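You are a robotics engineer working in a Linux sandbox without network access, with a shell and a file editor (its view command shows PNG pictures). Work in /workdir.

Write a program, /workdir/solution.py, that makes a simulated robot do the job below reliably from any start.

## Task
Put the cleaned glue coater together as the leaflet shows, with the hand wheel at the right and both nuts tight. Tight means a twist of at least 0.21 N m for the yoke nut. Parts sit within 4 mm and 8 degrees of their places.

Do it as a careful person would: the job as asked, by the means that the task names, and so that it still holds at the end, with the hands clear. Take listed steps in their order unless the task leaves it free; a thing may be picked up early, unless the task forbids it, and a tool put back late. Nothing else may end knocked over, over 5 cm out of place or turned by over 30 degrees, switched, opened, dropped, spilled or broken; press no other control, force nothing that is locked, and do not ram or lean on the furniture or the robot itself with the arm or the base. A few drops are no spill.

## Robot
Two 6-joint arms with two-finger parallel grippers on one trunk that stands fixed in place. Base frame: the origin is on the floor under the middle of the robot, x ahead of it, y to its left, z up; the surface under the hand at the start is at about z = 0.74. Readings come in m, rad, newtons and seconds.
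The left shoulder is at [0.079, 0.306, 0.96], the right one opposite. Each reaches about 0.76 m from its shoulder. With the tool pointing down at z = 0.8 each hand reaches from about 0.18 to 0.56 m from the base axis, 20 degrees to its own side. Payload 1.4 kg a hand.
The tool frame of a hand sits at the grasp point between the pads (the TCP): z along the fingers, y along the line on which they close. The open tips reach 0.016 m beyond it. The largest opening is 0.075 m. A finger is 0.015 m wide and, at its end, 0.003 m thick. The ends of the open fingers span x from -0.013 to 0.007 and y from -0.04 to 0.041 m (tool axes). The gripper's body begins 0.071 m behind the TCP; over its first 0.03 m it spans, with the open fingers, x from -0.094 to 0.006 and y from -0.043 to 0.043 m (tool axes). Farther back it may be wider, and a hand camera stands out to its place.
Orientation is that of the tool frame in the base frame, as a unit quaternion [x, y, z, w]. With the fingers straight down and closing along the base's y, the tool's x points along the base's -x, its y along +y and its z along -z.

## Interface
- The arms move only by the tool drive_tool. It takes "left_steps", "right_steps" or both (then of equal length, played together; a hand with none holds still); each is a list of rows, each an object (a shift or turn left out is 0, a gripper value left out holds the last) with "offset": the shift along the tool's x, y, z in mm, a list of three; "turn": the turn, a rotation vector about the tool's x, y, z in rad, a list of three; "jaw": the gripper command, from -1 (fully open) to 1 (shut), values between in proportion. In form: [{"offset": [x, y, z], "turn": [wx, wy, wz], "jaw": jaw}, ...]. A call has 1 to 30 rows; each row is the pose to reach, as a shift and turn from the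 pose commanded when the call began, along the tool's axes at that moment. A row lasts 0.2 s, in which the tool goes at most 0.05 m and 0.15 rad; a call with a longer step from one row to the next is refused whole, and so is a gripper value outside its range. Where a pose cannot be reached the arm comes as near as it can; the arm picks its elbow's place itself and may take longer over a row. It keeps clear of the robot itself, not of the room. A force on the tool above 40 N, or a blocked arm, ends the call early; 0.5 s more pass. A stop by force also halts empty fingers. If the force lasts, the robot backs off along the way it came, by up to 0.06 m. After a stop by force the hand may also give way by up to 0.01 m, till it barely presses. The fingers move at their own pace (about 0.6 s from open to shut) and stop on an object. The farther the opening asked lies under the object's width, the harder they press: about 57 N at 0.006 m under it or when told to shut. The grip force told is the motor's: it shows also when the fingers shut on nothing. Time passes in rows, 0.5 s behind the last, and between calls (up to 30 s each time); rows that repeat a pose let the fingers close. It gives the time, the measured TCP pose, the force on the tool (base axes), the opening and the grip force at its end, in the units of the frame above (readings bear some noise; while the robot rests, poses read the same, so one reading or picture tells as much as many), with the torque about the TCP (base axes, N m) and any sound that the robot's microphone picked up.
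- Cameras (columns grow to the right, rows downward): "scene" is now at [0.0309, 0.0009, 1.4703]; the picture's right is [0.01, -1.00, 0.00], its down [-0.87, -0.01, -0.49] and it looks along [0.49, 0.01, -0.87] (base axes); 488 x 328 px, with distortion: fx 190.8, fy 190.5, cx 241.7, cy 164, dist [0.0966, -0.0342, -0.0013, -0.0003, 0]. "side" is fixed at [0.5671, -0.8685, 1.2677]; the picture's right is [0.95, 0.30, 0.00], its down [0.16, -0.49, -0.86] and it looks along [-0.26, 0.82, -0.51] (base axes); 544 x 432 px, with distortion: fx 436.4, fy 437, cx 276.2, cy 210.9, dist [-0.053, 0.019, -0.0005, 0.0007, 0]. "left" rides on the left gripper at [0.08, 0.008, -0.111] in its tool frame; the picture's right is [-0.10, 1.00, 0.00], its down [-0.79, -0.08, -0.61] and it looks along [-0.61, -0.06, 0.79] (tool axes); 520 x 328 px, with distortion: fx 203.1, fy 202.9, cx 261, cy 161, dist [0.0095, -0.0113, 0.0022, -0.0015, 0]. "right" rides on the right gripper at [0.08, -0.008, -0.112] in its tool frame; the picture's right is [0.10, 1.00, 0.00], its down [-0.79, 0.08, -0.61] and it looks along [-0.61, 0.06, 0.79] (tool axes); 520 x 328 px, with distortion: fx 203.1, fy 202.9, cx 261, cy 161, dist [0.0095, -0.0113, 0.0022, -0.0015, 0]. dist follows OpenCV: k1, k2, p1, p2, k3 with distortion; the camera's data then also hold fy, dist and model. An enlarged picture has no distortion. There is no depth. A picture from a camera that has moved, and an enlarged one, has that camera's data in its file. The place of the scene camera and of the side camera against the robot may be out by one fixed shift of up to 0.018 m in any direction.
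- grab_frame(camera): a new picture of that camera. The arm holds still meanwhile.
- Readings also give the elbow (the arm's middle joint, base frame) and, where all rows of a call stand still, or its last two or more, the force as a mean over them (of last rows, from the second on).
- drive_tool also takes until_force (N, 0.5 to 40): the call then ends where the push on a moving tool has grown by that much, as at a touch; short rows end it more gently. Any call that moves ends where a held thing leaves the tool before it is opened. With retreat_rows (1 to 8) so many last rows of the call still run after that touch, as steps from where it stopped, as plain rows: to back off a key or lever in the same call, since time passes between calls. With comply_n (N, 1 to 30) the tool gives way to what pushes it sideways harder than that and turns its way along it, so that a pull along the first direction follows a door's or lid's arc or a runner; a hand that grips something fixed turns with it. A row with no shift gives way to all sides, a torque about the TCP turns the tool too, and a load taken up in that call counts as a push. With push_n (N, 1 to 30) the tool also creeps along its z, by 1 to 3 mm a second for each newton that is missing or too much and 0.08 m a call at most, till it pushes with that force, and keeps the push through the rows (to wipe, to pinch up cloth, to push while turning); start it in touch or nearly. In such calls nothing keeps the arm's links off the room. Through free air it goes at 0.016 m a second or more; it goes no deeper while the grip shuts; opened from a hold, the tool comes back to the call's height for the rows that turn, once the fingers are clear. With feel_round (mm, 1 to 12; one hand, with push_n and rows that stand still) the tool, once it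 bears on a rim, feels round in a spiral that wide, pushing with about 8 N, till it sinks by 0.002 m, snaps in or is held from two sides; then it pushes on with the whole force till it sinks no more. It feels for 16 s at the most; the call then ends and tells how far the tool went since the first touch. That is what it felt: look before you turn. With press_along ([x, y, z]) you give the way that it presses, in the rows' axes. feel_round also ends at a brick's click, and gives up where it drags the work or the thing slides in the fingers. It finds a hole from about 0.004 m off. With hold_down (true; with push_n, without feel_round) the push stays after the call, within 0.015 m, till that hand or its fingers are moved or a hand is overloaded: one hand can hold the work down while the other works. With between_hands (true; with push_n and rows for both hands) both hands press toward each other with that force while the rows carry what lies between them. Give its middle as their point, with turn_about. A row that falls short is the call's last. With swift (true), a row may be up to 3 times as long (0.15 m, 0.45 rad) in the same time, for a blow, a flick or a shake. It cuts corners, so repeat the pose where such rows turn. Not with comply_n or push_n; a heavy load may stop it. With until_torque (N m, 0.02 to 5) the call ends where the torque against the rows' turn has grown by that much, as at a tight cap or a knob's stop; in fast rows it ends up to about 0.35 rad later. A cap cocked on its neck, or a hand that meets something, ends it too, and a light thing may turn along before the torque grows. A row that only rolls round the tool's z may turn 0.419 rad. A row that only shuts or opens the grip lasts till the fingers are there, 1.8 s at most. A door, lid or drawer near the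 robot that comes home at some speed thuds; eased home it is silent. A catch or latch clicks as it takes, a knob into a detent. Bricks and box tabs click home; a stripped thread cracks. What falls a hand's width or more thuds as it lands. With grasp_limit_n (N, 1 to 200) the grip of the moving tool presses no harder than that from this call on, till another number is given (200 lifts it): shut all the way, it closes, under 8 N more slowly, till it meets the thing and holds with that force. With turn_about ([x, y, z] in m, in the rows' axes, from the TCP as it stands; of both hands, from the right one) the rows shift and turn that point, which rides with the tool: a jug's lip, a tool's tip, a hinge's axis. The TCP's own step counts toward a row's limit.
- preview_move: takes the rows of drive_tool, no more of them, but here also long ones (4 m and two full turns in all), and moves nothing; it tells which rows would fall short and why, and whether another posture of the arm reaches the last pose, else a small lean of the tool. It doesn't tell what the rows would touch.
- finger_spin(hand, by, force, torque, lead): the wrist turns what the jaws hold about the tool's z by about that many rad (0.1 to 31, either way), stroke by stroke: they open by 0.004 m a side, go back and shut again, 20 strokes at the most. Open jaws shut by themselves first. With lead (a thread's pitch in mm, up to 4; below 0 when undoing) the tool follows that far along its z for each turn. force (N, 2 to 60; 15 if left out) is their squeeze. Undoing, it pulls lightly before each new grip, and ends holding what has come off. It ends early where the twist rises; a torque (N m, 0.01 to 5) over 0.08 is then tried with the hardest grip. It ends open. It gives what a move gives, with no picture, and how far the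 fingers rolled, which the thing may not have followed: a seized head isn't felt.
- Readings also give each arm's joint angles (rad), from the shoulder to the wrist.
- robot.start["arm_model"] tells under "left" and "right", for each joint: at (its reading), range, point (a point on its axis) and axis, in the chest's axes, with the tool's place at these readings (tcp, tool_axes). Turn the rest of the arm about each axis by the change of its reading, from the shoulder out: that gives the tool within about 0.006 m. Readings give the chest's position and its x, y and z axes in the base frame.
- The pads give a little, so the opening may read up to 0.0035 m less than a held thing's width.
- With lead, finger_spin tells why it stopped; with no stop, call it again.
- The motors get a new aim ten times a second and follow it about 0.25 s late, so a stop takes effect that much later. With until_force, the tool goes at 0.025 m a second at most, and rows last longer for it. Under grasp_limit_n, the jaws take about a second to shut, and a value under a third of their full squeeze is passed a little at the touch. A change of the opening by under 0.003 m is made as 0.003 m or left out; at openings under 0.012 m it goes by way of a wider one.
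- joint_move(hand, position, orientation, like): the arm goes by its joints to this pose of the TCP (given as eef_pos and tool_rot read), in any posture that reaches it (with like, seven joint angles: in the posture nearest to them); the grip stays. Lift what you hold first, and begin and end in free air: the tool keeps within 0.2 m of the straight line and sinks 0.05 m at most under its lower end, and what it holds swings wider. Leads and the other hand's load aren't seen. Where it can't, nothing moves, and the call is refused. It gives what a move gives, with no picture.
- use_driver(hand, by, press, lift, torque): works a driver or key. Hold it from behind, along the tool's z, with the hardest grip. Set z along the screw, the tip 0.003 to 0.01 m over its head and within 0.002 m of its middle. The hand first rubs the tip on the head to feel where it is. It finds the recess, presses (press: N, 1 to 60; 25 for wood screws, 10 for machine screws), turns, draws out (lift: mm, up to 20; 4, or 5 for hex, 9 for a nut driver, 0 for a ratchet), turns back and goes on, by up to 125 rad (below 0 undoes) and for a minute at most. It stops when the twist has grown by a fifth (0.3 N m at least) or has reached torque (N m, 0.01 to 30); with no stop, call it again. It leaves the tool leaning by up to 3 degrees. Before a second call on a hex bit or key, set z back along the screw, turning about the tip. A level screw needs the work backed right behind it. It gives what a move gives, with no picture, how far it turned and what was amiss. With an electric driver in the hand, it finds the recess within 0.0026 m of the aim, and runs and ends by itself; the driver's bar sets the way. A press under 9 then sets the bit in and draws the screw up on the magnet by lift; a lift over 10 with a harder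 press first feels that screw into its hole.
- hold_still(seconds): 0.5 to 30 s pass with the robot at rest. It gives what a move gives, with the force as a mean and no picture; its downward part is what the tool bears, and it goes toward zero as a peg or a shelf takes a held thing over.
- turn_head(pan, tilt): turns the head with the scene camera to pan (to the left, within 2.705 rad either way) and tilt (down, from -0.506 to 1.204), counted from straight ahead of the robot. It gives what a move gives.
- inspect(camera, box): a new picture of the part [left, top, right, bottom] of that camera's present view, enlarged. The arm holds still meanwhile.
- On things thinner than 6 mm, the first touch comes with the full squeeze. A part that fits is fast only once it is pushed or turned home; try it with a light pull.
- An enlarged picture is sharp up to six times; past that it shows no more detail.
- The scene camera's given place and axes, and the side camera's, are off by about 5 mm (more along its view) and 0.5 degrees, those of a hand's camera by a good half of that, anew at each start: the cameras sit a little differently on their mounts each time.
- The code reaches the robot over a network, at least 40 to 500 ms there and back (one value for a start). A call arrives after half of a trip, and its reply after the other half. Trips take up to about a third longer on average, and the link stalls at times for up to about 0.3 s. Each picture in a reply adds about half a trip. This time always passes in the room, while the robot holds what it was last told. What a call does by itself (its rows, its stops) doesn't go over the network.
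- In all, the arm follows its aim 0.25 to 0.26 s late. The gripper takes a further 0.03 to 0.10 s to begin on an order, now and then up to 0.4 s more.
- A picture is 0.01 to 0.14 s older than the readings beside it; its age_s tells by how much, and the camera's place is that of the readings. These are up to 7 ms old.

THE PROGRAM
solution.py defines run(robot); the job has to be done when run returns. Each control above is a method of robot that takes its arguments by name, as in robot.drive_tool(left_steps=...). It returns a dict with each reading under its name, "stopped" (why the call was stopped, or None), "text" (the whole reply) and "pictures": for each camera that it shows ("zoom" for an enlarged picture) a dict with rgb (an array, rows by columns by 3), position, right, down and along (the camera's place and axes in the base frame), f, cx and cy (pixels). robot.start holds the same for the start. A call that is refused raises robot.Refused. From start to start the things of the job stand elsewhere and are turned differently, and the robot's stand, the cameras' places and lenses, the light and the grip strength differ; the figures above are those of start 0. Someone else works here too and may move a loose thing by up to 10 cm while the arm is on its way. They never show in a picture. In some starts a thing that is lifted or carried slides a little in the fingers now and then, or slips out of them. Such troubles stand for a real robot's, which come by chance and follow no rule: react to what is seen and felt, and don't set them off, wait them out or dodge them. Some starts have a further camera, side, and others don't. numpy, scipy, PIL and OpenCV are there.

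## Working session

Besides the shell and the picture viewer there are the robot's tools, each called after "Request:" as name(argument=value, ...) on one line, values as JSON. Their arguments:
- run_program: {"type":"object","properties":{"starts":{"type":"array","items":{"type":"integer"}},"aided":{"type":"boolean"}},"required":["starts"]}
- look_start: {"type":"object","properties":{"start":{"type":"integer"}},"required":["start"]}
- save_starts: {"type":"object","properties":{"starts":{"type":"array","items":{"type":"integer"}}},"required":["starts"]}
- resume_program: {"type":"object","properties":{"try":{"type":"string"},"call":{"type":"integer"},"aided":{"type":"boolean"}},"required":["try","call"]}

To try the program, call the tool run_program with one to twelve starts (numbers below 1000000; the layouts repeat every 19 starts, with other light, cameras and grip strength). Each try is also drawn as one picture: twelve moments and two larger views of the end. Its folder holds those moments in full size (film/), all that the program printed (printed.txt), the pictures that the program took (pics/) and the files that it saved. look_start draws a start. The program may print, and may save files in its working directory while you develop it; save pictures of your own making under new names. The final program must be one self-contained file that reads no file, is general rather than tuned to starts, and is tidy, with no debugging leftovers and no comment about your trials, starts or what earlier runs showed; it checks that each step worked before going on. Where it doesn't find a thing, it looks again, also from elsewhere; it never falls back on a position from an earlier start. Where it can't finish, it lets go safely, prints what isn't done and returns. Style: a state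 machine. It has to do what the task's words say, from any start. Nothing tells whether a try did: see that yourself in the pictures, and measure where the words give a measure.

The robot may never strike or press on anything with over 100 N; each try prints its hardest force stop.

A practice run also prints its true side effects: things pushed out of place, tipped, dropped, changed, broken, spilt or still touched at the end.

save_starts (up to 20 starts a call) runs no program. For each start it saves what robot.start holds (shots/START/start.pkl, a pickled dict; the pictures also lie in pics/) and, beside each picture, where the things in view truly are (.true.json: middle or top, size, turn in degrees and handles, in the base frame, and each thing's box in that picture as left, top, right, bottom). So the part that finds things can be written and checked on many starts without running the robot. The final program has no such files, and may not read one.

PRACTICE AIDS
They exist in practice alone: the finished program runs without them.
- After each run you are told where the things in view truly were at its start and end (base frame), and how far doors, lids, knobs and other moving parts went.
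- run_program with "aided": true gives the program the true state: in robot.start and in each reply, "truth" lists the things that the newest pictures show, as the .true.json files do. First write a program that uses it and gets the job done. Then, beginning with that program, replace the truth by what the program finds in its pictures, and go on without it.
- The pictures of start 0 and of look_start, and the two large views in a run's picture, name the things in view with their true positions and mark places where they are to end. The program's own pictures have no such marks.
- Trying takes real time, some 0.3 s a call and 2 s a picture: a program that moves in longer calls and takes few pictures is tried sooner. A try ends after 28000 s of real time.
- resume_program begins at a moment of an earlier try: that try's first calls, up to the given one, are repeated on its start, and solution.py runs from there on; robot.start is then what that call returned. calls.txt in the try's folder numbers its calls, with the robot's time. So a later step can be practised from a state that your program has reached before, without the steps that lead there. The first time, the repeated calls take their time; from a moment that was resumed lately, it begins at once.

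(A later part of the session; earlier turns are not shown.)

Request:
run_program(starts=[0,1,3,9,27,32,35,26,31,21,6,18], aided=true)

```text
start 0: the program ran to its end; ended at 1995 s after 1037 calls; force stops 0; side effects: none; picture: runs/030_start0/film.png
truly, at the start (base frame, m): coater frame middle [0.49, -0.004, 0.814], turned -97.0 degrees; glue trough middle [0.324, 0.408, 0.76], turned -63.0 degrees; feed table middle [0.293, 0.121, 0.769], turned 88.0 degrees; steel roller middle [0.428, 0.317, 0.777], turned -90.0 degrees; rubber roller middle [0.508, 0.329, 0.777], turned -90.0 degrees; yoke middle [0.583, 0.319, 0.761], turned -90.0 degrees; lower bearing middle [0.541, -0.454, 0.752], turned -121.0 degrees; middle bearing middle [0.372, -0.301, 0.77], turned -124.0 degrees; upper bearing middle [0.314, -0.261, 0.761], turned 171.0 degrees; spring sleeve middle [0.335, -0.398, 0.759], turned -100.0 degrees; lower bearing middle [0.472, -0.147, 0.757], turned 149.0 degrees; middle bearing middle [0.466, -0.435, 0.77], turned -47.0 degrees; upper bearing middle [0.476, -0.287, 0.761], turned -69.0 degrees; spring sleeve middle [0.442, -0.364, 0.759], turned -99.0 degrees; yoke nut middle [0.633, -0.232, 0.749], turned 88.0 degrees; yoke nut middle [0.555, -0.283, 0.757], turned -125.0 degrees
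truly, at the end (base frame, m): coater frame middle [0.401, 0.011, 0.814], turned -99.0 degrees; glue trough middle [0.418, 0.009, 0.765], turned 81.0 degrees; feed table middle [0.365, 0.017, 0.778], turned 81.0 degrees; steel roller middle [0.417, -0.001, 0.784], turned -99.0 degrees; rubber roller middle [0.419, 0.009, 0.825], turned 81.0 degrees; yoke middle [0.419, 0.009, 0.867], turned -99.0 degrees; middle bearing middle [0.431, 0.086, 0.805], turned -99.0 degrees; upper bearing middle [0.405, -0.069, 0.838], turned 80.0 degrees; spring sleeve middle [0.405, -0.069, 0.851], turned -109.0 degrees; lower bearing middle [0.406, -0.069, 0.776], turned 81.0 degrees; middle bearing middle [0.406, -0.069, 0.805], turned -99.0 degrees; upper bearing middle [0.431, 0.086, 0.838], turned -100.0 degrees; yoke nut middle [0.41, 0.089, 0.879], turned 128.0 degrees; yoke nut middle [0.428, -0.072, 0.879], turned 87.0 degrees
pull: the frame has slipped
recover: the right arm was stopped: out of reach
pull: the left arm was stopped: stopped in row 5 (left hand): the arm was blocked; the commanded pose is now the measured one
inspect: the lower bearing is not where it was
take: the rubber roller has slipped
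The glue coater is together and both nuts are tight.

start 1: the program ran to its end; ended at 2940 s after 1326 calls; force stops 0; side effects: none; picture: runs/030_start1/film.png
truly, at the start (base frame, m): coater frame middle [0.485, 0.103, 0.814], turned -90.0 degrees; glue trough middle [0.308, 0.561, 0.76], turned 125.0 degrees; feed table middle [0.318, 0.332, 0.773], turned -179.0 degrees; steel roller middle [0.426, 0.404, 0.777], turned -90.0 degrees; rubber roller middle [0.506, 0.415, 0.777], turned -90.0 degrees; yoke middle [0.58, 0.405, 0.761], turned -90.0 degrees; lower bearing middle [0.317, -0.335, 0.757], turned 0.0 degrees; middle bearing middle [0.329, -0.285, 0.77], turned -101.0 degrees; upper bearing middle [0.316, -0.21, 0.761], turned -119.0 degrees; spring sleeve middle [0.487, -0.346, 0.759], turned 164.0 degrees; lower bearing middle [0.424, -0.083, 0.757], turned 20.0 degrees; middle bearing middle [0.387, -0.323, 0.77], turned -173.0 degrees; upper bearing middle [0.426, -0.225, 0.761], turned -113.0 degrees; spring sleeve middle [0.467, -0.287, 0.759], turned 23.0 degrees; yoke nut middle [0.779, -0.187, 0.748], turned -57.0 degrees; yoke nut middle [0.575, -0.252, 0.757], turned 157.0 degrees
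truly, at the end (base frame, m): coater frame middle [0.371, 0.082, 0.814], turned -89.0 degrees; glue trough middle [0.388, 0.083, 0.765], turned -89.0 degrees; feed table middle [0.318, 0.332, 0.773], turned -179.0 degrees; steel roller middle [0.39, 0.071, 0.784], turned -89.0 degrees; rubber roller middle [0.389, 0.082, 0.825], turned 91.0 degrees; yoke middle [0.389, 0.083, 0.867], turned -89.0 degrees; upper bearing middle [0.387, 0.16, 0.838], turned -88.0 degrees; spring sleeve middle [0.387, 0.16, 0.851], turned -115.0 degrees; lower bearing middle [0.388, 0.161, 0.776], turned -89.0 degrees; yoke nut middle [0.761, -0.189, 0.754], turned -86.0 degrees; yoke nut middle [0.413, 0.005, 0.879], turned 134.0 degrees; roller board middle [0.455, 0.405, 0.76], turned -90.0 degrees
set_down: the lower bearing has slipped
inspect: the nut is not where it was
inspect: the nut is not where it was
inspect: the nut is not where it was
inspect: the nut is not where it was
choose: no nut is in sight
choose: no nut is in sight
choose: no nut is in sight
choose: no nut is in sight
choose: no nut is in sight
choose: no nut is in sight
choose: no nut is in sight
choose: no nut is in sight
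choose: no nut is in sight
choose: no nut is in sight
Not done: nut, feed table

start 3: the program ran to its end; ended at 2639 s after 1355 calls; force stops 0; side effects: none; picture: runs/030_start3/film.png
truly, at the start (base frame, m): coater frame middle [0.537, 0.065, 0.814], turned 80.0 degrees; glue trough middle [0.385, 0.437, 0.76], turned -91.0 degrees; feed table middle [0.36, 0.261, 0.773], turned -122.0 degrees; steel roller middle [0.479, 0.359, 0.777], turned -91.0 degrees; rubber roller middle [0.559, 0.368, 0.777], turned -91.0 degrees; yoke middle [0.633, 0.357, 0.761], turned -91.0 degrees; lower bearing middle [0.351, -0.303, 0.757], turned -178.0 degrees; middle bearing middle [0.345, -0.216, 0.77], turned 65.0 degrees; upper bearing middle [0.546, -0.197, 0.761], turned 151.0 degrees; spring sleeve middle [0.439, -0.297, 0.759], turned 8.0 degrees; lower bearing middle [0.487, -0.122, 0.757], turned 71.0 degrees; middle bearing middle [0.452, -0.184, 0.77], turned -153.0 degrees; upper bearing middle [0.563, -0.273, 0.761], turned 113.0 degrees; spring sleeve middle [0.482, -0.332, 0.759], turned -93.0 degrees; yoke nut middle [0.748, -0.216, 0.748], turned 156.0 degrees; yoke nut middle [0.759, -0.305, 0.748], turned -104.0 degrees
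truly, at the end (base frame, m): coater frame middle [0.417, 0.057, 0.814], turned 81.0 degrees; glue trough middle [0.4, 0.06, 0.765], turned 81.0 degrees; feed table middle [0.36, 0.261, 0.773], turned -122.0 degrees; steel roller middle [0.401, 0.072, 0.784], turned 81.0 degrees; rubber roller middle [0.4, 0.062, 0.825], turned 81.0 degrees; yoke middle [0.399, 0.06, 0.868], turned -100.0 degrees; lower bearing middle [0.387, -0.017, 0.776], turned 81.0 degrees; middle bearing middle [0.412, 0.137, 0.805], turned -99.0 degrees; upper bearing middle [0.386, -0.018, 0.838], turned 81.0 degrees; spring sleeve middle [0.386, -0.018, 0.851], turned -104.0 degrees; lower bearing middle [0.412, 0.137, 0.776], turned 81.0 degrees; middle bearing middle [0.387, -0.018, 0.805], turned 81.0 degrees; upper bearing middle [0.412, 0.137, 0.838], turned 81.0 degrees; spring sleeve middle [0.413, 0.137, 0.851], turned -166.0 degrees; yoke nut middle [0.73, -0.217, 0.754], turned 92.0 degrees; yoke nut middle [0.714, -0.308, 0.754], turned -79.0 degrees
fit: the rubber roller does not go in
inspect: the nut is not where it was
inspect: the nut is not where it was
inspect: the nut is not where it was
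inspect: the nut is not where it was
inspect: the nut is not where it was
choose: no nut is in sight
choose: no nut is in sight
choose: no nut is in sight
choose: no nut is in sight
choose: no nut is in sight
choose: no nut is in sight
choose: no nut is in sight
choose: no nut is in sight
Not done: nut, nut, feed table

start 9: the program ran to its end; ended at 2779 s after 1220 calls; force stops 0; side effects: none; picture: runs/030_start9/film.png
truly, at the start (base frame, m): coater frame middle [0.466, 0.019, 0.814], turned -95.0 degrees; glue trough middle [0.322, 0.409, 0.76], turned -58.0 degrees; feed table middle [0.325, 0.25, 0.773], turned 83.0 degrees; steel roller middle [0.426, 0.304, 0.777], turned -90.0 degrees; rubber roller middle [0.506, 0.315, 0.777], turned -90.0 degrees; yoke middle [0.58, 0.305, 0.761], turned -90.0 degrees; lower bearing middle [0.366, -0.353, 0.757], turned -158.0 degrees; middle bearing middle [0.328, -0.201, 0.77], turned 133.0 degrees; upper bearing middle [0.483, -0.453, 0.758], turned 4.0 degrees; spring sleeve middle [0.278, -0.393, 0.75], turned -124.0 degrees; lower bearing middle [0.435, -0.17, 0.757], turned -72.0 degrees; middle bearing middle [0.565, -0.487, 0.75], turned 70.0 degrees; upper bearing middle [0.426, -0.347, 0.761], turned -44.0 degrees; spring sleeve middle [0.518, -0.409, 0.759], turned 14.0 degrees; yoke nut middle [0.687, -0.29, 0.748], turned 162.0 degrees; yoke nut middle [0.756, -0.363, 0.748], turned -100.0 degrees
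truly, at the end (base frame, m): coater frame middle [0.376, 0.021, 0.814], turned -95.0 degrees; glue trough middle [0.394, 0.019, 0.765], turned 86.0 degrees; feed table middle [0.325, 0.25, 0.773], turned 83.0 degrees; steel roller middle [0.393, 0.01, 0.784], turned -95.0 degrees; rubber roller middle [0.394, 0.022, 0.825], turned 85.0 degrees; yoke middle [0.394, 0.02, 0.867], turned -95.0 degrees; middle bearing middle [0.387, -0.058, 0.805], turned 85.0 degrees; lower bearing middle [0.387, -0.058, 0.776], turned -95.0 degrees; upper bearing middle [0.387, -0.058, 0.838], turned -95.0 degrees; spring sleeve middle [0.387, -0.058, 0.851], turned -24.0 degrees; yoke nut middle [0.409, -0.06, 0.879], turned -135.0 degrees; yoke nut middle [0.74, -0.366, 0.754], turned -80.0 degrees
take: the lower bearing is not where it was
inspect: the nut is not where it was
inspect: the nut is not where it was
inspect: the nut is not where it was
inspect: the nut is not where it was
inspect: the nut is not where it was
inspect: the nut is not where it was
inspect: the nut is not where it was
choose: no nut is in sight
choose: no nut is in sight
choose: no nut is in sight
choose: no nut is in sight
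inspect: the nut is not where it was
inspect: the nut is not where it was
choose: no nut is in sight
Not done: nut, feed table

start 27: the program ran to its end; ended at 2330 s after 1111 calls; force stops 0; side effects: none; picture: runs/030_start27/film.png
truly, at the start (base frame, m): coater frame middle [0.559, -0.006, 0.814], turned 150.0 degrees; glue trough middle [0.43, 0.38, 0.76], turned -90.0 degrees; feed table middle [0.393, 0.189, 0.773], turned 86.0 degrees; steel roller middle [0.526, 0.304, 0.777], turned -90.0 degrees; rubber roller middle [0.606, 0.315, 0.777], turned -90.0 degrees; yoke middle [0.68, 0.305, 0.761], turned -90.0 degrees; lower bearing middle [0.409, -0.183, 0.757], turned -167.0 degrees; middle bearing middle [0.563, -0.468, 0.75], turned -102.0 degrees; upper bearing middle [0.421, -0.383, 0.761], turned 135.0 degrees; spring sleeve middle [0.401, -0.231, 0.759], turned -88.0 degrees; lower bearing middle [0.545, -0.149, 0.757], turned 67.0 degrees; middle bearing middle [0.517, -0.258, 0.77], turned -113.0 degrees; upper bearing middle [0.506, -0.363, 0.761], turned 174.0 degrees; spring sleeve middle [0.609, -0.312, 0.759], turned 89.0 degrees; yoke nut middle [0.687, -0.215, 0.757], turned -64.0 degrees; yoke nut middle [0.768, -0.301, 0.748], turned -73.0 degrees
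truly, at the end (base frame, m): coater frame middle [0.493, 0.023, 0.814], turned 152.0 degrees; glue trough middle [0.485, 0.008, 0.765], turned 152.0 degrees; feed table middle [0.509, 0.055, 0.778], turned 152.0 degrees; steel roller middle [0.474, 0.012, 0.784], turned 152.0 degrees; rubber roller middle [0.483, 0.008, 0.825], turned 152.0 degrees; yoke middle [0.485, 0.008, 0.867], turned 152.0 degrees; lower bearing middle [0.415, 0.044, 0.776], turned 152.0 degrees; middle bearing middle [0.415, 0.044, 0.805], turned 152.0 degrees; upper bearing middle [0.552, -0.03, 0.838], turned 152.0 degrees; spring sleeve middle [0.415, 0.043, 0.851], turned -137.0 degrees; lower bearing middle [0.553, -0.03, 0.776], turned 152.0 degrees; middle bearing middle [0.553, -0.03, 0.805], turned -28.0 degrees; upper bearing middle [0.415, 0.043, 0.838], turned -28.0 degrees; spring sleeve middle [0.552, -0.03, 0.851], turned 179.0 degrees; yoke nut middle [0.405, 0.025, 0.879], turned 7.0 degrees; yoke nut middle [0.563, -0.01, 0.88], turned -151.0 degrees
The glue coater is together and both nuts are tight.

start 32: the program ran to its end; ended at 2095 s after 1157 calls; force stops 0; side effects: none; picture: runs/030_start32/film.png
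truly, at the start (base frame, m): coater frame middle [0.567, 0.008, 0.814], turned -173.0 degrees; glue trough middle [0.407, 0.406, 0.76], turned -87.0 degrees; feed table middle [0.429, 0.2, 0.773], turned -108.0 degrees; steel roller middle [0.531, 0.307, 0.777], turned -85.0 degrees; rubber roller middle [0.61, 0.325, 0.777], turned -85.0 degrees; yoke middle [0.685, 0.321, 0.761], turned -85.0 degrees; lower bearing middle [0.549, -0.232, 0.757], turned 138.0 degrees; middle bearing middle [0.406, -0.349, 0.77], turned 166.0 degrees; upper bearing middle [0.41, -0.405, 0.761], turned -173.0 degrees; spring sleeve middle [0.466, -0.405, 0.759], turned 99.0 degrees; lower bearing middle [0.524, -0.144, 0.757], turned 5.0 degrees; middle bearing middle [0.405, -0.263, 0.77], turned 120.0 degrees; upper bearing middle [0.584, -0.398, 0.761], turned -38.0 degrees; spring sleeve middle [0.503, -0.281, 0.759], turned -93.0 degrees; yoke nut middle [0.685, -0.231, 0.757], turned 65.0 degrees; yoke nut middle [0.708, -0.375, 0.757], turned -101.0 degrees
truly, at the end (base frame, m): coater frame middle [0.489, 0.028, 0.814], turned -180.0 degrees; glue trough middle [0.489, 0.011, 0.765], turned -180.0 degrees; feed table middle [0.488, 0.064, 0.778], turned 180.0 degrees; steel roller middle [0.476, 0.01, 0.784], turned -180.0 degrees; rubber roller middle [0.489, 0.01, 0.825], turned -180.0 degrees; yoke middle [0.489, 0.01, 0.867], turned 180.0 degrees; lower bearing middle [0.41, 0.009, 0.776], turned -180.0 degrees; middle bearing middle [0.41, 0.01, 0.805], turned -180.0 degrees; upper bearing middle [0.411, 0.01, 0.838], turned 0.0 degrees; spring sleeve middle [0.566, 0.01, 0.851], turned 117.0 degrees; lower bearing middle [0.567, 0.011, 0.776], turned 0.0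 degrees; middle bearing middle [0.567, 0.011, 0.805], turned 0.0 degrees; upper bearing middle [0.566, 0.011, 0.838], turned 0.0 degrees; spring sleeve middle [0.411, 0.009, 0.851], turned -75.0 degrees; yoke nut middle [0.411, -0.013, 0.879], turned 132.0 degrees; yoke nut middle [0.567, 0.032, 0.879], turned -72.0 degrees
take: the sleeve is not where it was
screw: something is in the left arm's way
screw: the right arm was stopped: out of reach
The glue coater is together and both nuts are tight.

start 35: the program did not end by itself; ended at 19 s after 21 calls; force stops 0; side effects: none; picture: runs/030_start35/film.png
truly, at the start (base frame, m): coater frame middle [0.563, 0.014, 0.814], turned -149.0 degrees; glue trough middle [0.43, 0.38, 0.76], turned -90.0 degrees; feed table middle [0.411, 0.222, 0.773], turned -173.0 degrees; steel roller middle [0.526, 0.304, 0.777], turned -90.0 degrees; rubber roller middle [0.606, 0.315, 0.777], turned -90.0 degrees; yoke middle [0.68, 0.305, 0.761], turned -90.0 degrees; lower bearing middle [0.509, -0.174, 0.757], turned 14.0 degrees; middle bearing middle [0.44, -0.475, 0.756], turned -179.0 degrees; upper bearing middle [0.455, -0.268, 0.761], turned 62.0 degrees; spring sleeve middle [0.436, -0.173, 0.759], turned 100.0 degrees; lower bearing middle [0.565, -0.175, 0.757], turned -90.0 degrees; middle bearing middle [0.444, -0.308, 0.77], turned 93.0 degrees; upper bearing middle [0.539, -0.41, 0.761], turned 58.0 degrees; spring sleeve middle [0.509, -0.318, 0.759], turned -64.0 degrees; yoke nut middle [0.626, -0.228, 0.757], turned -97.0 degrees; yoke nut middle [0.793, -0.265, 0.748], turned 136.0 degrees
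truly, at the end (base frame, m): coater frame middle [0.563, 0.014, 0.814], turned -149.0 degrees; glue trough middle [0.43, 0.38, 0.76], turned -90.0 degrees; feed table middle [0.411, 0.222, 0.773], turned -173.0 degrees; steel roller middle [0.526, 0.304, 0.777], turned -90.0 degrees; rubber roller middle [0.606, 0.315, 0.777], turned -90.0 degrees; yoke middle [0.68, 0.305, 0.761], turned -90.0 degrees; lower bearing middle [0.509, -0.174, 0.757], turned 14.0 degrees; middle bearing middle [0.44, -0.475, 0.756], turned -179.0 degrees; upper bearing middle [0.455, -0.268, 0.761], turned 62.0 degrees; spring sleeve middle [0.436, -0.173, 0.759], turned 100.0 degrees; lower bearing middle [0.565, -0.175, 0.757], turned -90.0 degrees; middle bearing middle [0.444, -0.308, 0.77], turned 93.0 degrees; upper bearing middle [0.539, -0.41, 0.761], turned 58.0 degrees; spring sleeve middle [0.509, -0.318, 0.759], turned -64.0 degrees; yoke nut middle [0.626, -0.228, 0.757], turned -97.0 degrees; yoke nut middle [0.793, -0.265, 0.748], turned 136.0 degrees

start 26: the program ran to its end; ended at 2165 s after 1135 calls; force stops 0; side effects: none; picture: runs/030_start26/film.png
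truly, at the start (base frame, m): coater frame middle [0.474, 0.114, 0.814], turned -80.0 degrees; glue trough middle [0.318, 0.427, 0.76], turned 7.0 degrees; feed table middle [0.339, 0.209, 0.757], turned -150.0 degrees; steel roller middle [0.426, 0.404, 0.777], turned -90.0 degrees; rubber roller middle [0.506, 0.415, 0.777], turned -90.0 degrees; yoke middle [0.58, 0.405, 0.761], turned -90.0 degrees; lower bearing middle [0.38, -0.323, 0.757], turned 33.0 degrees; middle bearing middle [0.31, -0.329, 0.77], turned -108.0 degrees; upper bearing middle [0.303, -0.187, 0.761], turned -1.0 degrees; spring sleeve middle [0.279, -0.097, 0.75], turned -30.0 degrees; lower bearing middle [0.439, -0.112, 0.757], turned -31.0 degrees; middle bearing middle [0.498, -0.335, 0.77], turned -70.0 degrees; upper bearing middle [0.498, -0.18, 0.761], turned -143.0 degrees; spring sleeve middle [0.414, -0.184, 0.759], turned 10.0 degrees; yoke nut middle [0.613, -0.171, 0.757], turned 49.0 degrees; yoke nut middle [0.602, -0.298, 0.757], turned -104.0 degrees
truly, at the end (base frame, m): coater frame middle [0.37, 0.106, 0.814], turned -80.0 degrees; glue trough middle [0.388, 0.108, 0.765], turned -79.0 degrees; feed table middle [0.335, 0.099, 0.778], turned 99.0 degrees; steel roller middle [0.39, 0.1, 0.784], turned -80.0 degrees; rubber roller middle [0.388, 0.107, 0.825], turned 100.0 degrees; yoke middle [0.388, 0.109, 0.867], turned -80.0 degrees; lower bearing middle [0.375, 0.186, 0.776], turned -80.0 degrees; middle bearing middle [0.374, 0.186, 0.805], turned -80.0 degrees; upper bearing middle [0.401, 0.032, 0.838], turned -80.0 degrees; spring sleeve middle [0.373, 0.186, 0.851], turned -17.0 degrees; lower bearing middle [0.402, 0.032, 0.776], turned -80.0 degrees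; middle bearing middle [0.402, 0.032, 0.805], turned -80.0 degrees; upper bearing middle [0.374, 0.186, 0.838], turned 100.0 degrees; spring sleeve middle [0.401, 0.032, 0.851], turned -95.0 degrees; yoke nut middle [0.353, 0.182, 0.879], turned 77.0 degrees; yoke nut middle [0.423, 0.036, 0.879], turned -83.0 degrees
pull: the left arm was stopped: stopped in row 5 (left hand): the arm was blocked; the commanded pose is now the measured one
The glue coater is together and both nuts are tight.

start 31: the program ran to its end; ended at 2956 s after 1288 calls; force stops 0; side effects: none; picture: runs/030_start31/film.png
truly, at the start (base frame, m): coater frame middle [0.555, 0.015, 0.814], turned -90.0 degrees; glue trough middle [0.374, 0.444, 0.76], turned 104.0 degrees; feed table middle [0.37, 0.126, 0.769], turned 102.0 degrees; steel roller middle [0.48, 0.325, 0.777], turned -87.0 degrees; rubber roller middle [0.559, 0.34, 0.777], turned -87.0 degrees; yoke middle [0.634, 0.334, 0.761], turned -87.0 degrees; lower bearing middle [0.531, -0.43, 0.757], turned 99.0 degrees; middle bearing middle [0.343, -0.199, 0.77], turned 53.0 degrees; upper bearing middle [0.417, -0.232, 0.761], turned 85.0 degrees; spring sleeve middle [0.466, -0.243, 0.759], turned -39.0 degrees; lower bearing middle [0.525, -0.154, 0.757], turned 110.0 degrees; middle bearing middle [0.366, -0.341, 0.77], turned -151.0 degrees; upper bearing middle [0.48, -0.316, 0.761], turned 72.0 degrees; spring sleeve middle [0.524, -0.326, 0.759], turned -128.0 degrees; yoke nut middle [0.634, -0.177, 0.757], turned -10.0 degrees; yoke nut middle [0.641, -0.233, 0.757], turned 18.0 degrees
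truly, at the end (base frame, m): coater frame middle [0.388, 0.026, 0.814], turned -90.0 degrees; glue trough middle [0.405, 0.026, 0.765], turned -89.0 degrees; feed table middle [0.402, 0.221, 0.778], turned -180.0 degrees; steel roller middle [0.406, 0.017, 0.784], turned -90.0 degrees; rubber roller middle [0.406, 0.028, 0.825], turned 90.0 degrees; yoke middle [0.406, 0.027, 0.867], turned -90.0 degrees; upper bearing middle [0.406, -0.053, 0.838], turned 90.0 degrees; spring sleeve middle [0.405, -0.053, 0.851], turned -39.0 degrees; lower bearing middle [0.406, -0.053, 0.776], turned 90.0 degrees; middle bearing middle [0.406, -0.053, 0.805], turned -90.0 degrees; upper bearing middle [0.406, 0.105, 0.838], turned 90.0 degrees; yoke nut middle [0.705, -0.183, 0.748], turned -23.0 degrees; yoke nut middle [0.428, -0.052, 0.879], turned -119.0 degrees
fit: the nut has slipped
inspect: the nut is not where it was
inspect: the nut is not where it was
choose: no nut is in sight
choose: no nut is in sight
choose: no nut is in sight
choose: no nut is in sight
choose: no nut is in sight
choose: no nut is in sight
choose: no nut is in sight
choose: no nut is in sight
choose: no nut is in sight
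choose: no nut is in sight
choose: no nut is in sight
choose: no nut is in sight
Not done: nut, feed table

start 21: the program ran to its end; ended at 2408 s after 1196 calls; force stops 0; side effects: none; picture: runs/030_start21/film.png
truly, at the start (base frame, m): coater frame middle [0.505, 0.025, 0.814], turned -94.0 degrees; glue trough middle [0.314, 0.438, 0.76], turned -52.0 degrees; feed table middle [0.321, 0.262, 0.773], turned -124.0 degrees; steel roller middle [0.426, 0.304, 0.777], turned -90.0 degrees; rubber roller middle [0.506, 0.315, 0.777], turned -90.0 degrees; yoke middle [0.58, 0.305, 0.761], turned -90.0 degrees; lower bearing middle [0.37, -0.286, 0.757], turned 170.0 degrees; middle bearing middle [0.376, -0.475, 0.756], turned 28.0 degrees; upper bearing middle [0.418, -0.418, 0.761], turned 86.0 degrees; spring sleeve middle [0.359, -0.232, 0.759], turned -166.0 degrees; lower bearing middle [0.454, -0.107, 0.75], turned 114.0 degrees; middle bearing middle [0.424, -0.245, 0.77], turned -76.0 degrees; upper bearing middle [0.46, -0.372, 0.761], turned -10.0 degrees; spring sleeve middle [0.508, -0.273, 0.759], turned -54.0 degrees; yoke nut middle [0.7, -0.329, 0.748], turned 146.0 degrees; yoke nut middle [0.618, -0.379, 0.757], turned 162.0 degrees
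truly, at the end (base frame, m): coater frame middle [0.381, 0.037, 0.814], turned -93.0 degrees; glue trough middle [0.4, 0.037, 0.765], turned 87.0 degrees; feed table middle [0.344, 0.04, 0.778], turned 87.0 degrees; steel roller middle [0.398, 0.025, 0.784], turned -93.0 degrees; rubber roller middle [0.399, 0.035, 0.825], turned 87.0 degrees; yoke middle [0.398, 0.036, 0.867], turned -93.0 degrees; middle bearing middle [0.403, 0.115, 0.805], turned -93.0 degrees; upper bearing middle [0.402, 0.115, 0.838], turned 87.0 degrees; spring sleeve middle [0.394, -0.041, 0.851], turned 77.0 degrees; lower bearing middle [0.402, 0.115, 0.776], turned -93.0 degrees; middle bearing middle [0.395, -0.041, 0.805], turned -93.0 degrees; upper bearing middle [0.395, -0.041, 0.838], turned 87.0 degrees; spring sleeve middle [0.402, 0.115, 0.851], turned -25.0 degrees; yoke nut middle [0.38, 0.115, 0.879], turned 179.0 degrees; yoke nut middle [0.417, -0.043, 0.879], turned 40.0 degrees
pull: the left arm was stopped: stopped in row 5 (left hand): the arm was blocked; the commanded pose is now the measured one
fit: the middle bearing has slipped
set_down: the middle bearing has slipped
take: the upper bearing does not sit right in the fingers
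fit: the upper bearing has slipped
The glue coater is together and both nuts are tight.

start 6: the program ran to its end; ended at 5191 s after 2246 calls; force stops 0; side effects: none; picture: runs/030_start6/film.png
truly, at the start (base frame, m): coater frame middle [0.544, 0.006, 0.814], turned 14.0 degrees; glue trough middle [0.359, 0.468, 0.756], turned -135.0 degrees; feed table middle [0.375, 0.158, 0.773], turned 145.0 degrees; steel roller middle [0.479, 0.275, 0.777], turned -84.0 degrees; rubber roller middle [0.558, 0.294, 0.777], turned -84.0 degrees; yoke middle [0.633, 0.292, 0.761], turned -84.0 degrees; lower bearing middle [0.329, -0.244, 0.757], turned -38.0 degrees; middle bearing middle [0.624, -0.432, 0.77], turned 127.0 degrees; upper bearing middle [0.329, -0.363, 0.761], turned -144.0 degrees; spring sleeve middle [0.382, -0.249, 0.759], turned -114.0 degrees; lower bearing middle [0.519, -0.205, 0.757], turned -41.0 degrees; middle bearing middle [0.396, -0.206, 0.77], turned 50.0 degrees; upper bearing middle [0.539, -0.379, 0.761], turned 27.0 degrees; spring sleeve middle [0.459, -0.337, 0.759], turned -61.0 degrees; yoke nut middle [0.638, -0.205, 0.757], turned -82.0 degrees; yoke nut middle [0.608, -0.378, 0.757], turned -156.0 degrees
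truly, at the end (base frame, m): coater frame middle [0.438, 0.002, 0.814], turned 12.0 degrees; glue trough middle [0.433, 0.021, 0.765], turned -168.0 degrees; feed table middle [0.375, 0.158, 0.773], turned 145.0 degrees; steel roller middle [0.443, 0.022, 0.784], turned 12.0 degrees; rubber roller middle [0.435, 0.021, 0.825], turned -168.0 degrees; yoke middle [0.434, 0.02, 0.867], turned -167.0 degrees; lower bearing middle [0.357, 0.004, 0.776], turned 12.0 degrees; middle bearing middle [0.51, 0.037, 0.805], turned -168.0 degrees; upper bearing middle [0.358, 0.003, 0.838], turned 12.0 degrees; spring sleeve middle [0.51, 0.037, 0.851], turned -146.0 degrees; lower bearing middle [0.511, 0.037, 0.776], turned 12.0 degrees; middle bearing middle [0.357, 0.003, 0.805], turned -168.0 degrees; upper bearing middle [0.51, 0.037, 0.838], turned 13.0 degrees; spring sleeve middle [0.358, 0.003, 0.851], turned 36.0 degrees; yoke nut middle [0.683, -0.201, 0.754], turned -36.0 degrees; yoke nut middle [0.362, -0.018, 0.879], turned -124.0 degrees
take: the rubber roller has slipped
fit: something is in the right arm's way
fit: something is in the right arm's way
fit: something is in the right arm's way
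fit: something is in the right arm's way
fit: the right arm cannot reach where it should go
fit: the right arm cannot reach where it should go
fit: the right arm cannot reach where it should go
fit: the sleeve does not get past the studs
fit: something is in the right arm's way
fit: the nut has slipped
inspect: the nut is not where it was
inspect: the nut is not where it was
choose: no nut is in sight
choose: no nut is in sight
choose: no nut is in sight
choose: no nut is in sight
choose: no nut is in sight
choose: no nut is in sight
choose: no nut is in sight
choose: no nut is in sight
choose: no nut is in sight
choose: no nut is in sight
choose: no nut is in sight
choose: no nut is in sight
Not done: nut, feed table

start 18: the program ran to its end; ended at 2165 s after 971 calls; force stops 0; side effects: none; picture: runs/030_start18/film.png
truly, at the start (base frame, m): coater frame middle [0.556, 0.047, 0.814], turned -99.0 degrees; glue trough middle [0.371, 0.407, 0.76], turned 38.0 degrees; feed table middle [0.371, 0.203, 0.773], turned -100.0 degrees; steel roller middle [0.476, 0.354, 0.777], turned -90.0 degrees; rubber roller middle [0.556, 0.365, 0.777], turned -90.0 degrees; yoke middle [0.63, 0.355, 0.761], turned -90.0 degrees; lower bearing middle [0.517, -0.394, 0.755], turned -128.0 degrees; middle bearing middle [0.473, -0.202, 0.77], turned -174.0 degrees; upper bearing middle [0.368, -0.175, 0.761], turned -98.0 degrees; spring sleeve middle [0.339, -0.399, 0.75], turned -92.0 degrees; lower bearing middle [0.534, -0.098, 0.757], turned -82.0 degrees; middle bearing middle [0.43, -0.201, 0.77], turned -146.0 degrees; upper bearing middle [0.492, -0.251, 0.761], turned 147.0 degrees; spring sleeve middle [0.507, -0.298, 0.759], turned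 -138.0 degrees; yoke nut middle [0.601, -0.232, 0.757], turned 117.0 degrees; yoke nut middle [0.611, -0.356, 0.757], turned -125.0 degrees
truly, at the end (base frame, m): coater frame middle [0.405, 0.058, 0.814], turned -98.0 degrees; glue trough middle [0.422, 0.056, 0.765], turned -98.0 degrees; feed table middle [0.369, 0.064, 0.778], turned -99.0 degrees; steel roller middle [0.422, 0.046, 0.784], turned -98.0 degrees; rubber roller middle [0.423, 0.053, 0.825], turned 81.0 degrees; yoke middle [0.423, 0.056, 0.867], turned -98.0 degrees; middle bearing middle [0.435, 0.133, 0.805], turned 82.0 degrees; upper bearing middle [0.435, 0.133, 0.838], turned 82.0 degrees; spring sleeve middle [0.411, -0.022, 0.851], turned -179.0 degrees; lower bearing middle [0.435, 0.133, 0.776], turned -98.0 degrees; middle bearing middle [0.411, -0.022, 0.805], turned -99.0 degrees; upper bearing middle [0.411, -0.022, 0.838], turned 82.0 degrees; spring sleeve middle [0.434, 0.133, 0.851], turned -75.0 degrees; yoke nut middle [0.433, -0.025, 0.879], turned 119.0 degrees; yoke nut middle [0.412, 0.136, 0.879], turned -89.0 degrees
The glue coater is together and both nuts are tight.
```

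```bash
cd /workdir; cat /tmp/lay.out; ls runs/030_start35; cat runs/030_start35/printed.txt; cat runs/030_start35/notes.txt; tail -5 runs/030_start35/calls.txt
```

```text
0 [ 0.51 -0.01] -97 [0.41 0.  ] trou1:-2.5 lowe1:-3.2 lowe1:-4.5 stee1:-3.0 midd1:-2.0 midd1:-4.2 rubb1:-1.6 uppe1:-3.5 uppe1:-4.8 slee1:-3.2 slee1:-4.3 yoke1:-2.5 nut1:-1.6 (21@0) nut1:-3.3 (21@10) feed1:-4.2 26
1 [0.51 0.1 ] -90 [0.39 0.08] trou1:-2.3 lowe1:-3.3 lowe2:-5.5 stee1:-3.4 midd1:-2.1 midd2:-4.2 rubb1:-1.6 uppe1:-3.6 uppe2:-5.6 slee1:-2.8 slee2:-4.9 yoke1:-2.3 nut1:-2.1 (21@10) **nut [ 0.785 -0.189] r=0.734** rake:60 (21@0) feed1:-3.8 44
4 [0.47 0.1 ] 121 [0.39 0.09] trou1:-2.3 lowe1:-3.7 lowe1:-4.1 stee1:-2.9 midd1:-2.4 midd1:-4.0 rubb1:-1.6 uppe1:-4.0 uppe2:-5.0 slee1:-3.5 slee1:-4.3 yoke1:-2.3 nut1:-2.5 (21@10) nut1:-4.3 (21@0) feed1:-3.9 104
9 [0.49 0.02] -95 [0.39 0.02] trou1:-2.3 lowe1:-2.9 lowe1:-3.6 stee1:-3.0 midd1:-2.0 midd2:-8.3 rubb1:-1.6 uppe1:-3.5 uppe1:-4.0 slee1:-3.2 slee1:-4.1 yoke1:-2.3 nut1:-3.7 (21@0) **nut [ 0.759 -0.361] r=0.701** rake:60 (21@0) feed1:-3.8 237
11 [0.5  0.12] -1 [0.39 0.06] trou1:-2.3 lowe1:-2.9 lowe1:-4.9 stee1:-3.1 midd1:-2.2 midd1:-3.6 rubb1:-1.6 uppe1:-3.6 uppe2:-5.5 slee1:-3.1 slee1:-4.7 yoke1:-2.5 nut1:-1.6 (21@0) nut1:-4.2 (21@10) feed1:-4.1 86
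18 [0.57 0.04] -99 [0.41 0.05] aside:feed:True trou1:-2.3 lowe1:-2.7 lowe2:-7.1 stee1:-3.0 midd1:-2.3 midd1:-2.7 rubb1:-1.6 uppe1:-3.6 uppe1:-4.6 slee1:-3.3 slee1:-3.8 yoke1:-3.9 nut1:-1.6 (21@10) nut1:-2.0 (21@0) feed1:-3.8 49
21 [0.52 0.02] -94 [0.39 0.03] trou1:-2.3 lowe1:-2.9 lowe3:-10.1 stee1:-3.0 midd1:-2.0 midd1:-4.4 rubb1:-1.6 uppe1:-3.5 uppe1:-4.3 slee1:-3.2 slee1:-4.7 yoke1:-2.3 nut1:-2.3 (21@10) nut1:-4.6 (21@0) feed1:-3.8 85
22 [0.51 0.07] 80 [0.39 0.06] trou1:-2.3 lowe1:-3.0 lowe1:-4.8 stee1:-2.9 midd1:-2.1 midd1:-3.7 rubb1:-1.6 uppe1:-3.5 uppe2:-5.6 slee1:-3.3 slee1:-3.6 yoke1:-3.8 nut1:-5.3 (21@10) nut1:-6.1 (21@0) feed1:-6.1 115
24 [0.53 0.07] -102 [0.43 0.06] trou1:-2.3 lowe1:-3.7 lowe2:-8.3 stee1:-3.0 midd1:-2.1 midd1:-2.7 rubb1:-1.6 uppe1:-3.7 uppe1:-4.2 slee1:-3.1 slee1:-3.5 yoke1:-4.0 nut1:-5.1 (21@0) **nut [ 0.77  -0.196] r=0.717** rake:60 (21@10) feed1:-3.8 67
25 [0.54 0.02] 14 [0.43 0.03] trou1:-2.4 lowe1:-2.8 lowe2:-6.4 stee1:-2.9 midd1:-2.3 midd2:-5.9 rubb1:-1.6 uppe1:-3.6 uppe2:-6.1 slee1:-3.3 slee1:-4.2 yoke1:-3.8 nut1:-1.8 (21@0) nut1:-3.3 (20@20) feed1:-3.9 33
26 [0.5  0.13] -79 [0.39 0.12] aside:feed:True trou1:-2.3 lowe1:-3.7 lowe2:-4.6 stee1:-3.5 midd1:-2.5 midd2:-3.6 rubb1:-1.6 uppe1:-4.0 uppe2:-5.2 slee1:-3.2 slee1:-3.5 yoke1:-2.4 nut1:-2.0 (21@10) nut1:-3.3 (21@0) feed3:-9.4 56
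27 [ 0.55 -0.03] 150 [ 0.48 -0.  ] trou1:-3.4 lowe1:-3.6 lowe1:-4.9 stee1:-3.2 midd1:-3.4 midd2:-7.2 rubb1:-2.4 uppe1:-3.8 uppe1:-4.8 slee1:-3.4 slee1:-4.6 yoke1:-5.6 nut1:-3.7 (14@40) **nut [ 0.766 -0.312] r=0.706** rake:28 (21@10) feed1:-4.2 324
29 [0.52 0.05] -83 [0.41 0.04] trou1:-2.3 lowe1:-3.1 lowe1:-4.7 stee1:-3.0 midd1:-2.1 midd1:-4.0 rubb1:-1.6 uppe1:-3.6 uppe1:-4.8 slee1:-3.5 slee1:-4.4 yoke1:-3.9 nut1:-1.6 (21@10) nut1:-2.7 (21@0) feed1:-5.0 80
31 [0.57 0.02] -89 [0.4  0.03] aside:feed:True trou1:-2.3 lowe1:-3.1 lowe1:-5.0 stee1:-3.0 midd1:-2.0 midd1:-4.1 rubb1:-1.6 uppe1:-3.6 uppe1:-4.8 slee1:-3.2 slee1:-4.4 yoke1:-4.1 nut1:-2.5 (21@10) nut1:-2.9 (21@0) feed2:-6.0 50
32 [ 0.57 -0.01] -172 [0.48 0.02] trou1:-3.3 lowe1:-3.3 lowe2:-7.1 stee1:-2.9 midd1:-2.8 midd2:-6.3 rubb1:-1.8 uppe1:-3.8 uppe2:-7.8 slee1:-3.0 slee2:-7.1 yoke1:-4.9 nut1:-3.8 (21@10) nut1:-4.2 (14@30) feed1:-3.9 59
33 [0.54 0.07] -16 [0.43 0.05] aside:feed:True trou1:-2.3 lowe1:-3.2 lowe1:-4.9 stee1:-3.0 midd1:-3.5 midd1:-4.2 rubb1:-1.6 uppe1:-3.8 uppe2:-9.9 slee1:-3.5 slee1:-4.7 yoke1:-3.9 nut1:-1.6 (21@0) nut1:-5.2 (18@30) feed2:-7.3 109
34 [0.55 0.04] 156 [0.44 0.03] trou1:-2.6 lowe1:-3.6 lowe1:-5.2 stee1:-2.9 midd1:-3.2 midd1:-4.2 rubb1:-1.8 uppe1:-3.7 uppe1:-4.6 slee1:-3.2 slee1:-4.4 yoke1:-4.1 nut1:-2.2 (21@0) nut1:-3.3 (15@30) feed1:-3.9 80
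35 [0.58 0.  ] -149 [0.51 0.01] trou1:-5.2 lowe1:-3.5 lowe2:-8.2 stee1:-3.0 midd1:-4.9 midd2:-7.7 rubb1:-1.8 uppe1:-4.3 uppe2:-7.8 slee1:-3.8 slee2:-6.4 yoke1:-4.8 nut1:-2.1 (21@10) **nut [ 0.8   -0.264] r=0.741** rake:52 (12@30) feed1:-3.9 76
calls.txt
ck_0.pkl
film
film.png
notes.txt
pano.pkl
pics
printed.txt
solution.py
0 STATE SURVEY
21 spot frame 0.73 [0.58  0.001 0.756] -149.19
21 mat 0.77 [ 0.561 -0.284  0.739] -0.42
21 mat 0.77 [0.565 0.307 0.739] -0.31
21   candidate rubber roller 0.86 0.61 0.73 0.22 [0.616 0.315 0.777]
21   candidate yoke 1.18 0.84 0.83 0.15 [0.69  0.306 0.761]
21   candidate steel roller 0.38 0.22 0.61 0.31 [0.431 0.377 0.777]
21   candidate steel roller 0.98 0.67 0.7 0.08 [0.536 0.318 0.776]
21   candidate trough 0.98 0.63 0.7 0.0 [0.44  0.383 0.759]
21   candidate feed table 0.61 0.56 0.56 0.46 [0.417 0.361 0.773]
21   candidate feed table 0.02 0.45 0.01 0.37 [0.602 0.314 0.774]
21   candidate feed table 0.49 0.33 0.36 0.05 [ 0.429 -0.463  0.77 ]
21   candidate feed table 1.2 0.78 0.87 0.02 [0.421 0.225 0.773]
21 found feed table 1.2 [0.421 0.225 0.773]
21 found yoke 1.18 [0.69  0.306 0.761]
21 found trough 0.98 [0.44  0.383 0.759]
21 found steel roller 0.98 [0.536 0.318 0.776]
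21 found rubber roller 0.86 [0.616 0.315 0.777]
21   candidate sleeve 1.2 0.87 0.71 0.04 [ 0.443 -0.171  0.759]
17 17.2 s inspect
18 17.6 s inspect
19 18.1 s inspect
20 18.5 s inspect
21 18.9 s inspect
```

```bash
cd /workdir && for s in 1 3 9; do echo == $s; grep -n -A32 "STATE RAKE" runs/030_start$s/notes.txt | cut -c1-170 | head -50; done
```

```text
== 1
600:856 STATE RAKE
601-856 RAKE [-59.332  -8.928   0.   ] 62.5 [ 0.168  1.373  0.953 -0.321  1.361 -1.516]
602-859 recognise nut 0.71 500.16 [-2.5  5.5 -2.5  0.7  0.4  3.8]
603-863   over [-0.9  0.5  3.  -0.1  0.3  0. ]
604-864   touch [ 0.3  0.7  0.2  0.  -0.2  0. ]
605-865   dragged [-65.7 -11.7 -14.3  -0.1   1.8  -0.2]
606-867    TRUE yoke nut [0.761, -0.189, 0.754] 90
607-867    TRUE yoke nut [0.413, 0.005, 0.879] 0
608-867 STATE INSPECT
609-871 recognise nut 0.33 323.88 [ 18.   -9.    1.2 -38.6  -8.8   2.4]
610-871 TROUBLE the nut is not where it was
611-871 STATE RECOVER
612-873 STATE CHOOSE
613-873 STATE SEARCH
614-886 follow frame 0.69 [ 0.2  1.5  0.8 -0.1 -0.2 -0.1]
615-886   candidate nut 0.67 0.67 0.46 0.16 [ 0.767 -0.192  0.752]
616-886   candidate nut 0.6 0.41 0.61 0.23 [0.579 0.356 0.76 ]
617-886   candidate nut 0.49 0.35 0.64 0.37 [0.579 0.407 0.76 ]
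618-886   candidate nut 0.55 0.37 0.62 0.26 [0.579 0.442 0.761]
619-886   candidate nut 0.47 0.34 0.64 0.39 [0.579 0.373 0.76 ]
620-886   candidate nut 0.55 0.37 0.62 0.26 [0.579 0.442 0.761]
621-886   candidate nut 0.43 0.26 0.39 0.05 [0.431 0.499 0.76 ]
622-886   candidate nut 0.44 0.29 0.35 0.05 [0.432 0.341 0.76 ]
623-886   candidate nut 0.47 0.32 0.36 0.06 [0.512 0.341 0.76 ]
624-886   candidate nut 0.45 0.29 0.37 0.04 [0.511 0.499 0.76 ]
625-886   candidate nut 0.6 0.41 0.61 0.22 [0.579 0.356 0.76 ]
626-886   candidate nut 0.64 0.63 0.47 0.14 [ 0.765 -0.192  0.752]
627-886 found nut 0.67 [ 0.767 -0.192  0.752]
628-886 STATE CHOOSE
629-886 STATE INSPECT
630-892 recognise nut 0.28 128.66 [-12.9  92.5  -3.1  12.2  40.3   1.5]
631-892 TROUBLE the nut is not where it was
632-892 STATE RECOVER
== 3
604:938 STATE RAKE
605-938 RAKE [-55.579  -6.854   0.   ] 52.5 [0.187 1.291 0.97  0.037 2.059 1.791]
606-940 recognise nut 0.66 461.87 [-0.1 -1.   3.1  0.8  1.5 -0.4]
607-944   over [-0.7 -1.8  2.4  0.   0.2 -0.1]
608-945   touch [-0.1 -0.1 -2.3  0.1  0.1  0.1]
609-946   dragged [-64.4  -7.1 -16.1   0.    2.4  -0.3]
610-948    TRUE yoke nut [0.73, -0.217, 0.754] 90
611-948    TRUE yoke nut [0.759, -0.305, 0.748] 0
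612-948 STATE INSPECT
613-952 recognise nut 0.3 277.22 [  7.6   6.9  -2.2  34.7 -22.1   2.9]
614-952 TROUBLE the nut is not where it was
615-952 STATE RECOVER
616-954 STATE CHOOSE
617-954 STATE SEARCH
618-970 follow frame 0.69 [-0.3 -0.2 -0.3  0.   0.2 -0.5]
619-970   candidate nut 0.69 0.59 0.52 0.01 [ 0.734 -0.217  0.751]
620-970   candidate nut 0.48 0.33 0.65 0.36 [0.633 0.342 0.761]
621-970   candidate nut 0.46 0.31 0.65 0.36 [0.634 0.366 0.761]
622-970   candidate nut 0.58 0.37 0.63 0.21 [0.632 0.311 0.76 ]
623-970   candidate nut 0.51 0.32 0.63 0.25 [0.634 0.396 0.761]
624-970   candidate nut 0.42 0.26 0.37 0.04 [0.486 0.299 0.76 ]
625-970   candidate nut 0.43 0.25 0.41 0.04 [0.489 0.457 0.76 ]
626-970   candidate nut 0.43 0.27 0.38 0.07 [0.566 0.297 0.76 ]
627-970   candidate nut 0.32 0.19 0.36 0.11 [0.565 0.455 0.76 ]
628-970   candidate nut 0.56 0.36 0.61 0.2 [0.632 0.308 0.76 ]
629-970   candidate nut 0.5 0.3 0.61 0.22 [0.635 0.398 0.76 ]
630-970   candidate nut 0.67 0.57 0.51 0.01 [ 0.734 -0.217  0.752]
631-970 found nut 0.69 [ 0.734 -0.217  0.751]
632-970 STATE CHOOSE
633-970 STATE INSPECT
634-974 recognise nut 0.27 257.44 [ 8.5 -1.  -1.1 13.8  0.5 12.1]
635-974 TROUBLE the nut is not where it was
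636-974 STATE RECOVER
--
677:1019 STATE RAKE
678-1019 RAKE [-59.998   0.517   0.   ] 57.5 [ 0.064  1.302  0.96  -0.053  2.098  1.406]
679-1022 recognise nut 0.69 497.71 [ 1.9  2.7 -0.3 -0.1 -0.6 -1.7]
680-1026   over [ 0.3  0.3  5.6 -0.1 -0.   0. ]
681-1027   touch [-0.8 -0.2  0.6 -0.1  0.2  0.2]
682-1028   dragged [-70.6  -2.5 -15.3  -0.2   2.9  -0.7]
683-1030    TRUE yoke nut [0.73, -0.217, 0.754] 90
684-1030    TRUE yoke nut [0.714, -0.308, 0.754] 90
685-1030 STATE INSPECT
686-1034 recognise nut 0.27 305.27 [-11.   -5.3  -0.4 -22.1 -37.9  -2.5]
687-1034 TROUBLE the nut is not where it was
688-1034 STATE RECOVER
689-1036 STATE CHOOSE
690-1036 STATE SEARCH
691-1052 follow frame 0.68 [-0.3 -0.3 -0.3 -0.   0.2 -0.5]
692-1052   candidate nut 0.62 0.52 0.49 0.0 [ 0.716 -0.31   0.751]
== 9
517:787 STATE RAKE
518-787 RAKE [-59.774   5.207   0.   ] 55.0 [-0.049  1.315  0.946  0.013  2.009  1.696]
519-790 recognise nut 0.74 526.62 [-1.4  1.  -0.3 -0.   0.  -2.5]
520-791   over [-0.2 -0.2  5.8 -0.1 -0.3  0.1]
521-792   touch [-1.3  0.5 -1.4  0.1  0.4  0.2]
522-793   dragged [-67.2   2.1 -15.6  -0.1   2.1  -0.7]
523-795    TRUE yoke nut [0.409, -0.06, 0.879] 0
524-795    TRUE yoke nut [0.74, -0.366, 0.754] 90
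525-795 STATE INSPECT
526-799 recognise nut 0.32 318.09 [ 15.   -9.5   2.3 -39.6  -7.2  -2.9]
527-799 TROUBLE the nut is not where it was
528-799 STATE RECOVER
529-801 STATE CHOOSE
530-801 STATE SEARCH
531-814 follow frame 0.72 [0.4 2.1 0.6 0.1 0.2 0.1]
532-814   candidate nut 0.71 0.58 0.56 0.0 [ 0.741 -0.367  0.751]
533-814   candidate nut 0.46 0.34 0.61 0.37 [0.577 0.307 0.76 ]
534-814   candidate nut 0.62 0.43 0.61 0.22 [0.577 0.262 0.76 ]
535-814   candidate nut 0.44 0.33 0.6 0.37 [0.577 0.339 0.76 ]
536-814   candidate nut 0.46 0.34 0.61 0.37 [0.577 0.307 0.76 ]
537-814   candidate nut 0.44 0.26 0.39 0.03 [0.429 0.405 0.76 ]
538-814   candidate nut 0.62 0.43 0.6 0.22 [0.577 0.262 0.76 ]
539-814   candidate nut 0.45 0.33 0.6 0.36 [0.577 0.341 0.76 ]
540-814   candidate nut 0.47 0.3 0.37 0.04 [0.51  0.405 0.76 ]
541-814   candidate nut 0.45 0.29 0.36 0.03 [0.429 0.242 0.76 ]
542-814   candidate nut 0.38 0.25 0.34 0.06 [0.511 0.246 0.76 ]
543-814   candidate nut 0.71 0.58 0.56 0.0 [ 0.74  -0.367  0.752]
544-814 found nut 0.71 [ 0.74  -0.367  0.752]
545-814 STATE CHOOSE
546-814 STATE INSPECT
547-818 recognise nut 0.29 295.21 [  2.7  -2.    2.1  30.6 -45.4  35.5]
548-818 TROUBLE the nut is not where it was
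549-818 STATE RECOVER
```

```bash
cd /workdir && cat /sys/fs/cgroup/memory.events /sys/fs/cgroup/memory.max /sys/fs/cgroup/memory.peak 2>&1; dmesg 2>&1 | tail -5; free -m; for d in runs/030_start*; do echo $d $(stat -c %y $d/ck_0.pkl | cut -c12-19) $(stat -c %y $d/notes.txt | cut -c12-19); done; df -h /workdir | tail -1
```

```text
cat: /sys/fs/cgroup/memory.events: No such file or directory
cat: /sys/fs/cgroup/memory.max: No such file or directory
cat: /sys/fs/cgroup/memory.peak: No such file or directory
bash: line 234: dmesg: command not found
               total        used        free      shared  buff/cache   available
Mem:            3984         382        3010          13         836        3602
Swap:              0           0           0
runs/030_start0 22:36:38 23:22:58
runs/030_start1 22:36:39 23:29:39
runs/030_start18 22:36:33 23:25:45
runs/030_start21 22:39:35 23:31:55
runs/030_start26 22:39:28 23:25:57
runs/030_start27 22:36:38 23:29:49
runs/030_start3 22:39:30 23:30:35
runs/030_start31 22:38:13 23:31:06
runs/030_start32 22:38:05 23:26:37
runs/030_start35 22:38:12 22:39:56
runs/030_start6 22:38:12 00:11:14
runs/030_start9 22:39:32 23:29:33
/dev/vda        252G  5.9G   76G   8% /
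```

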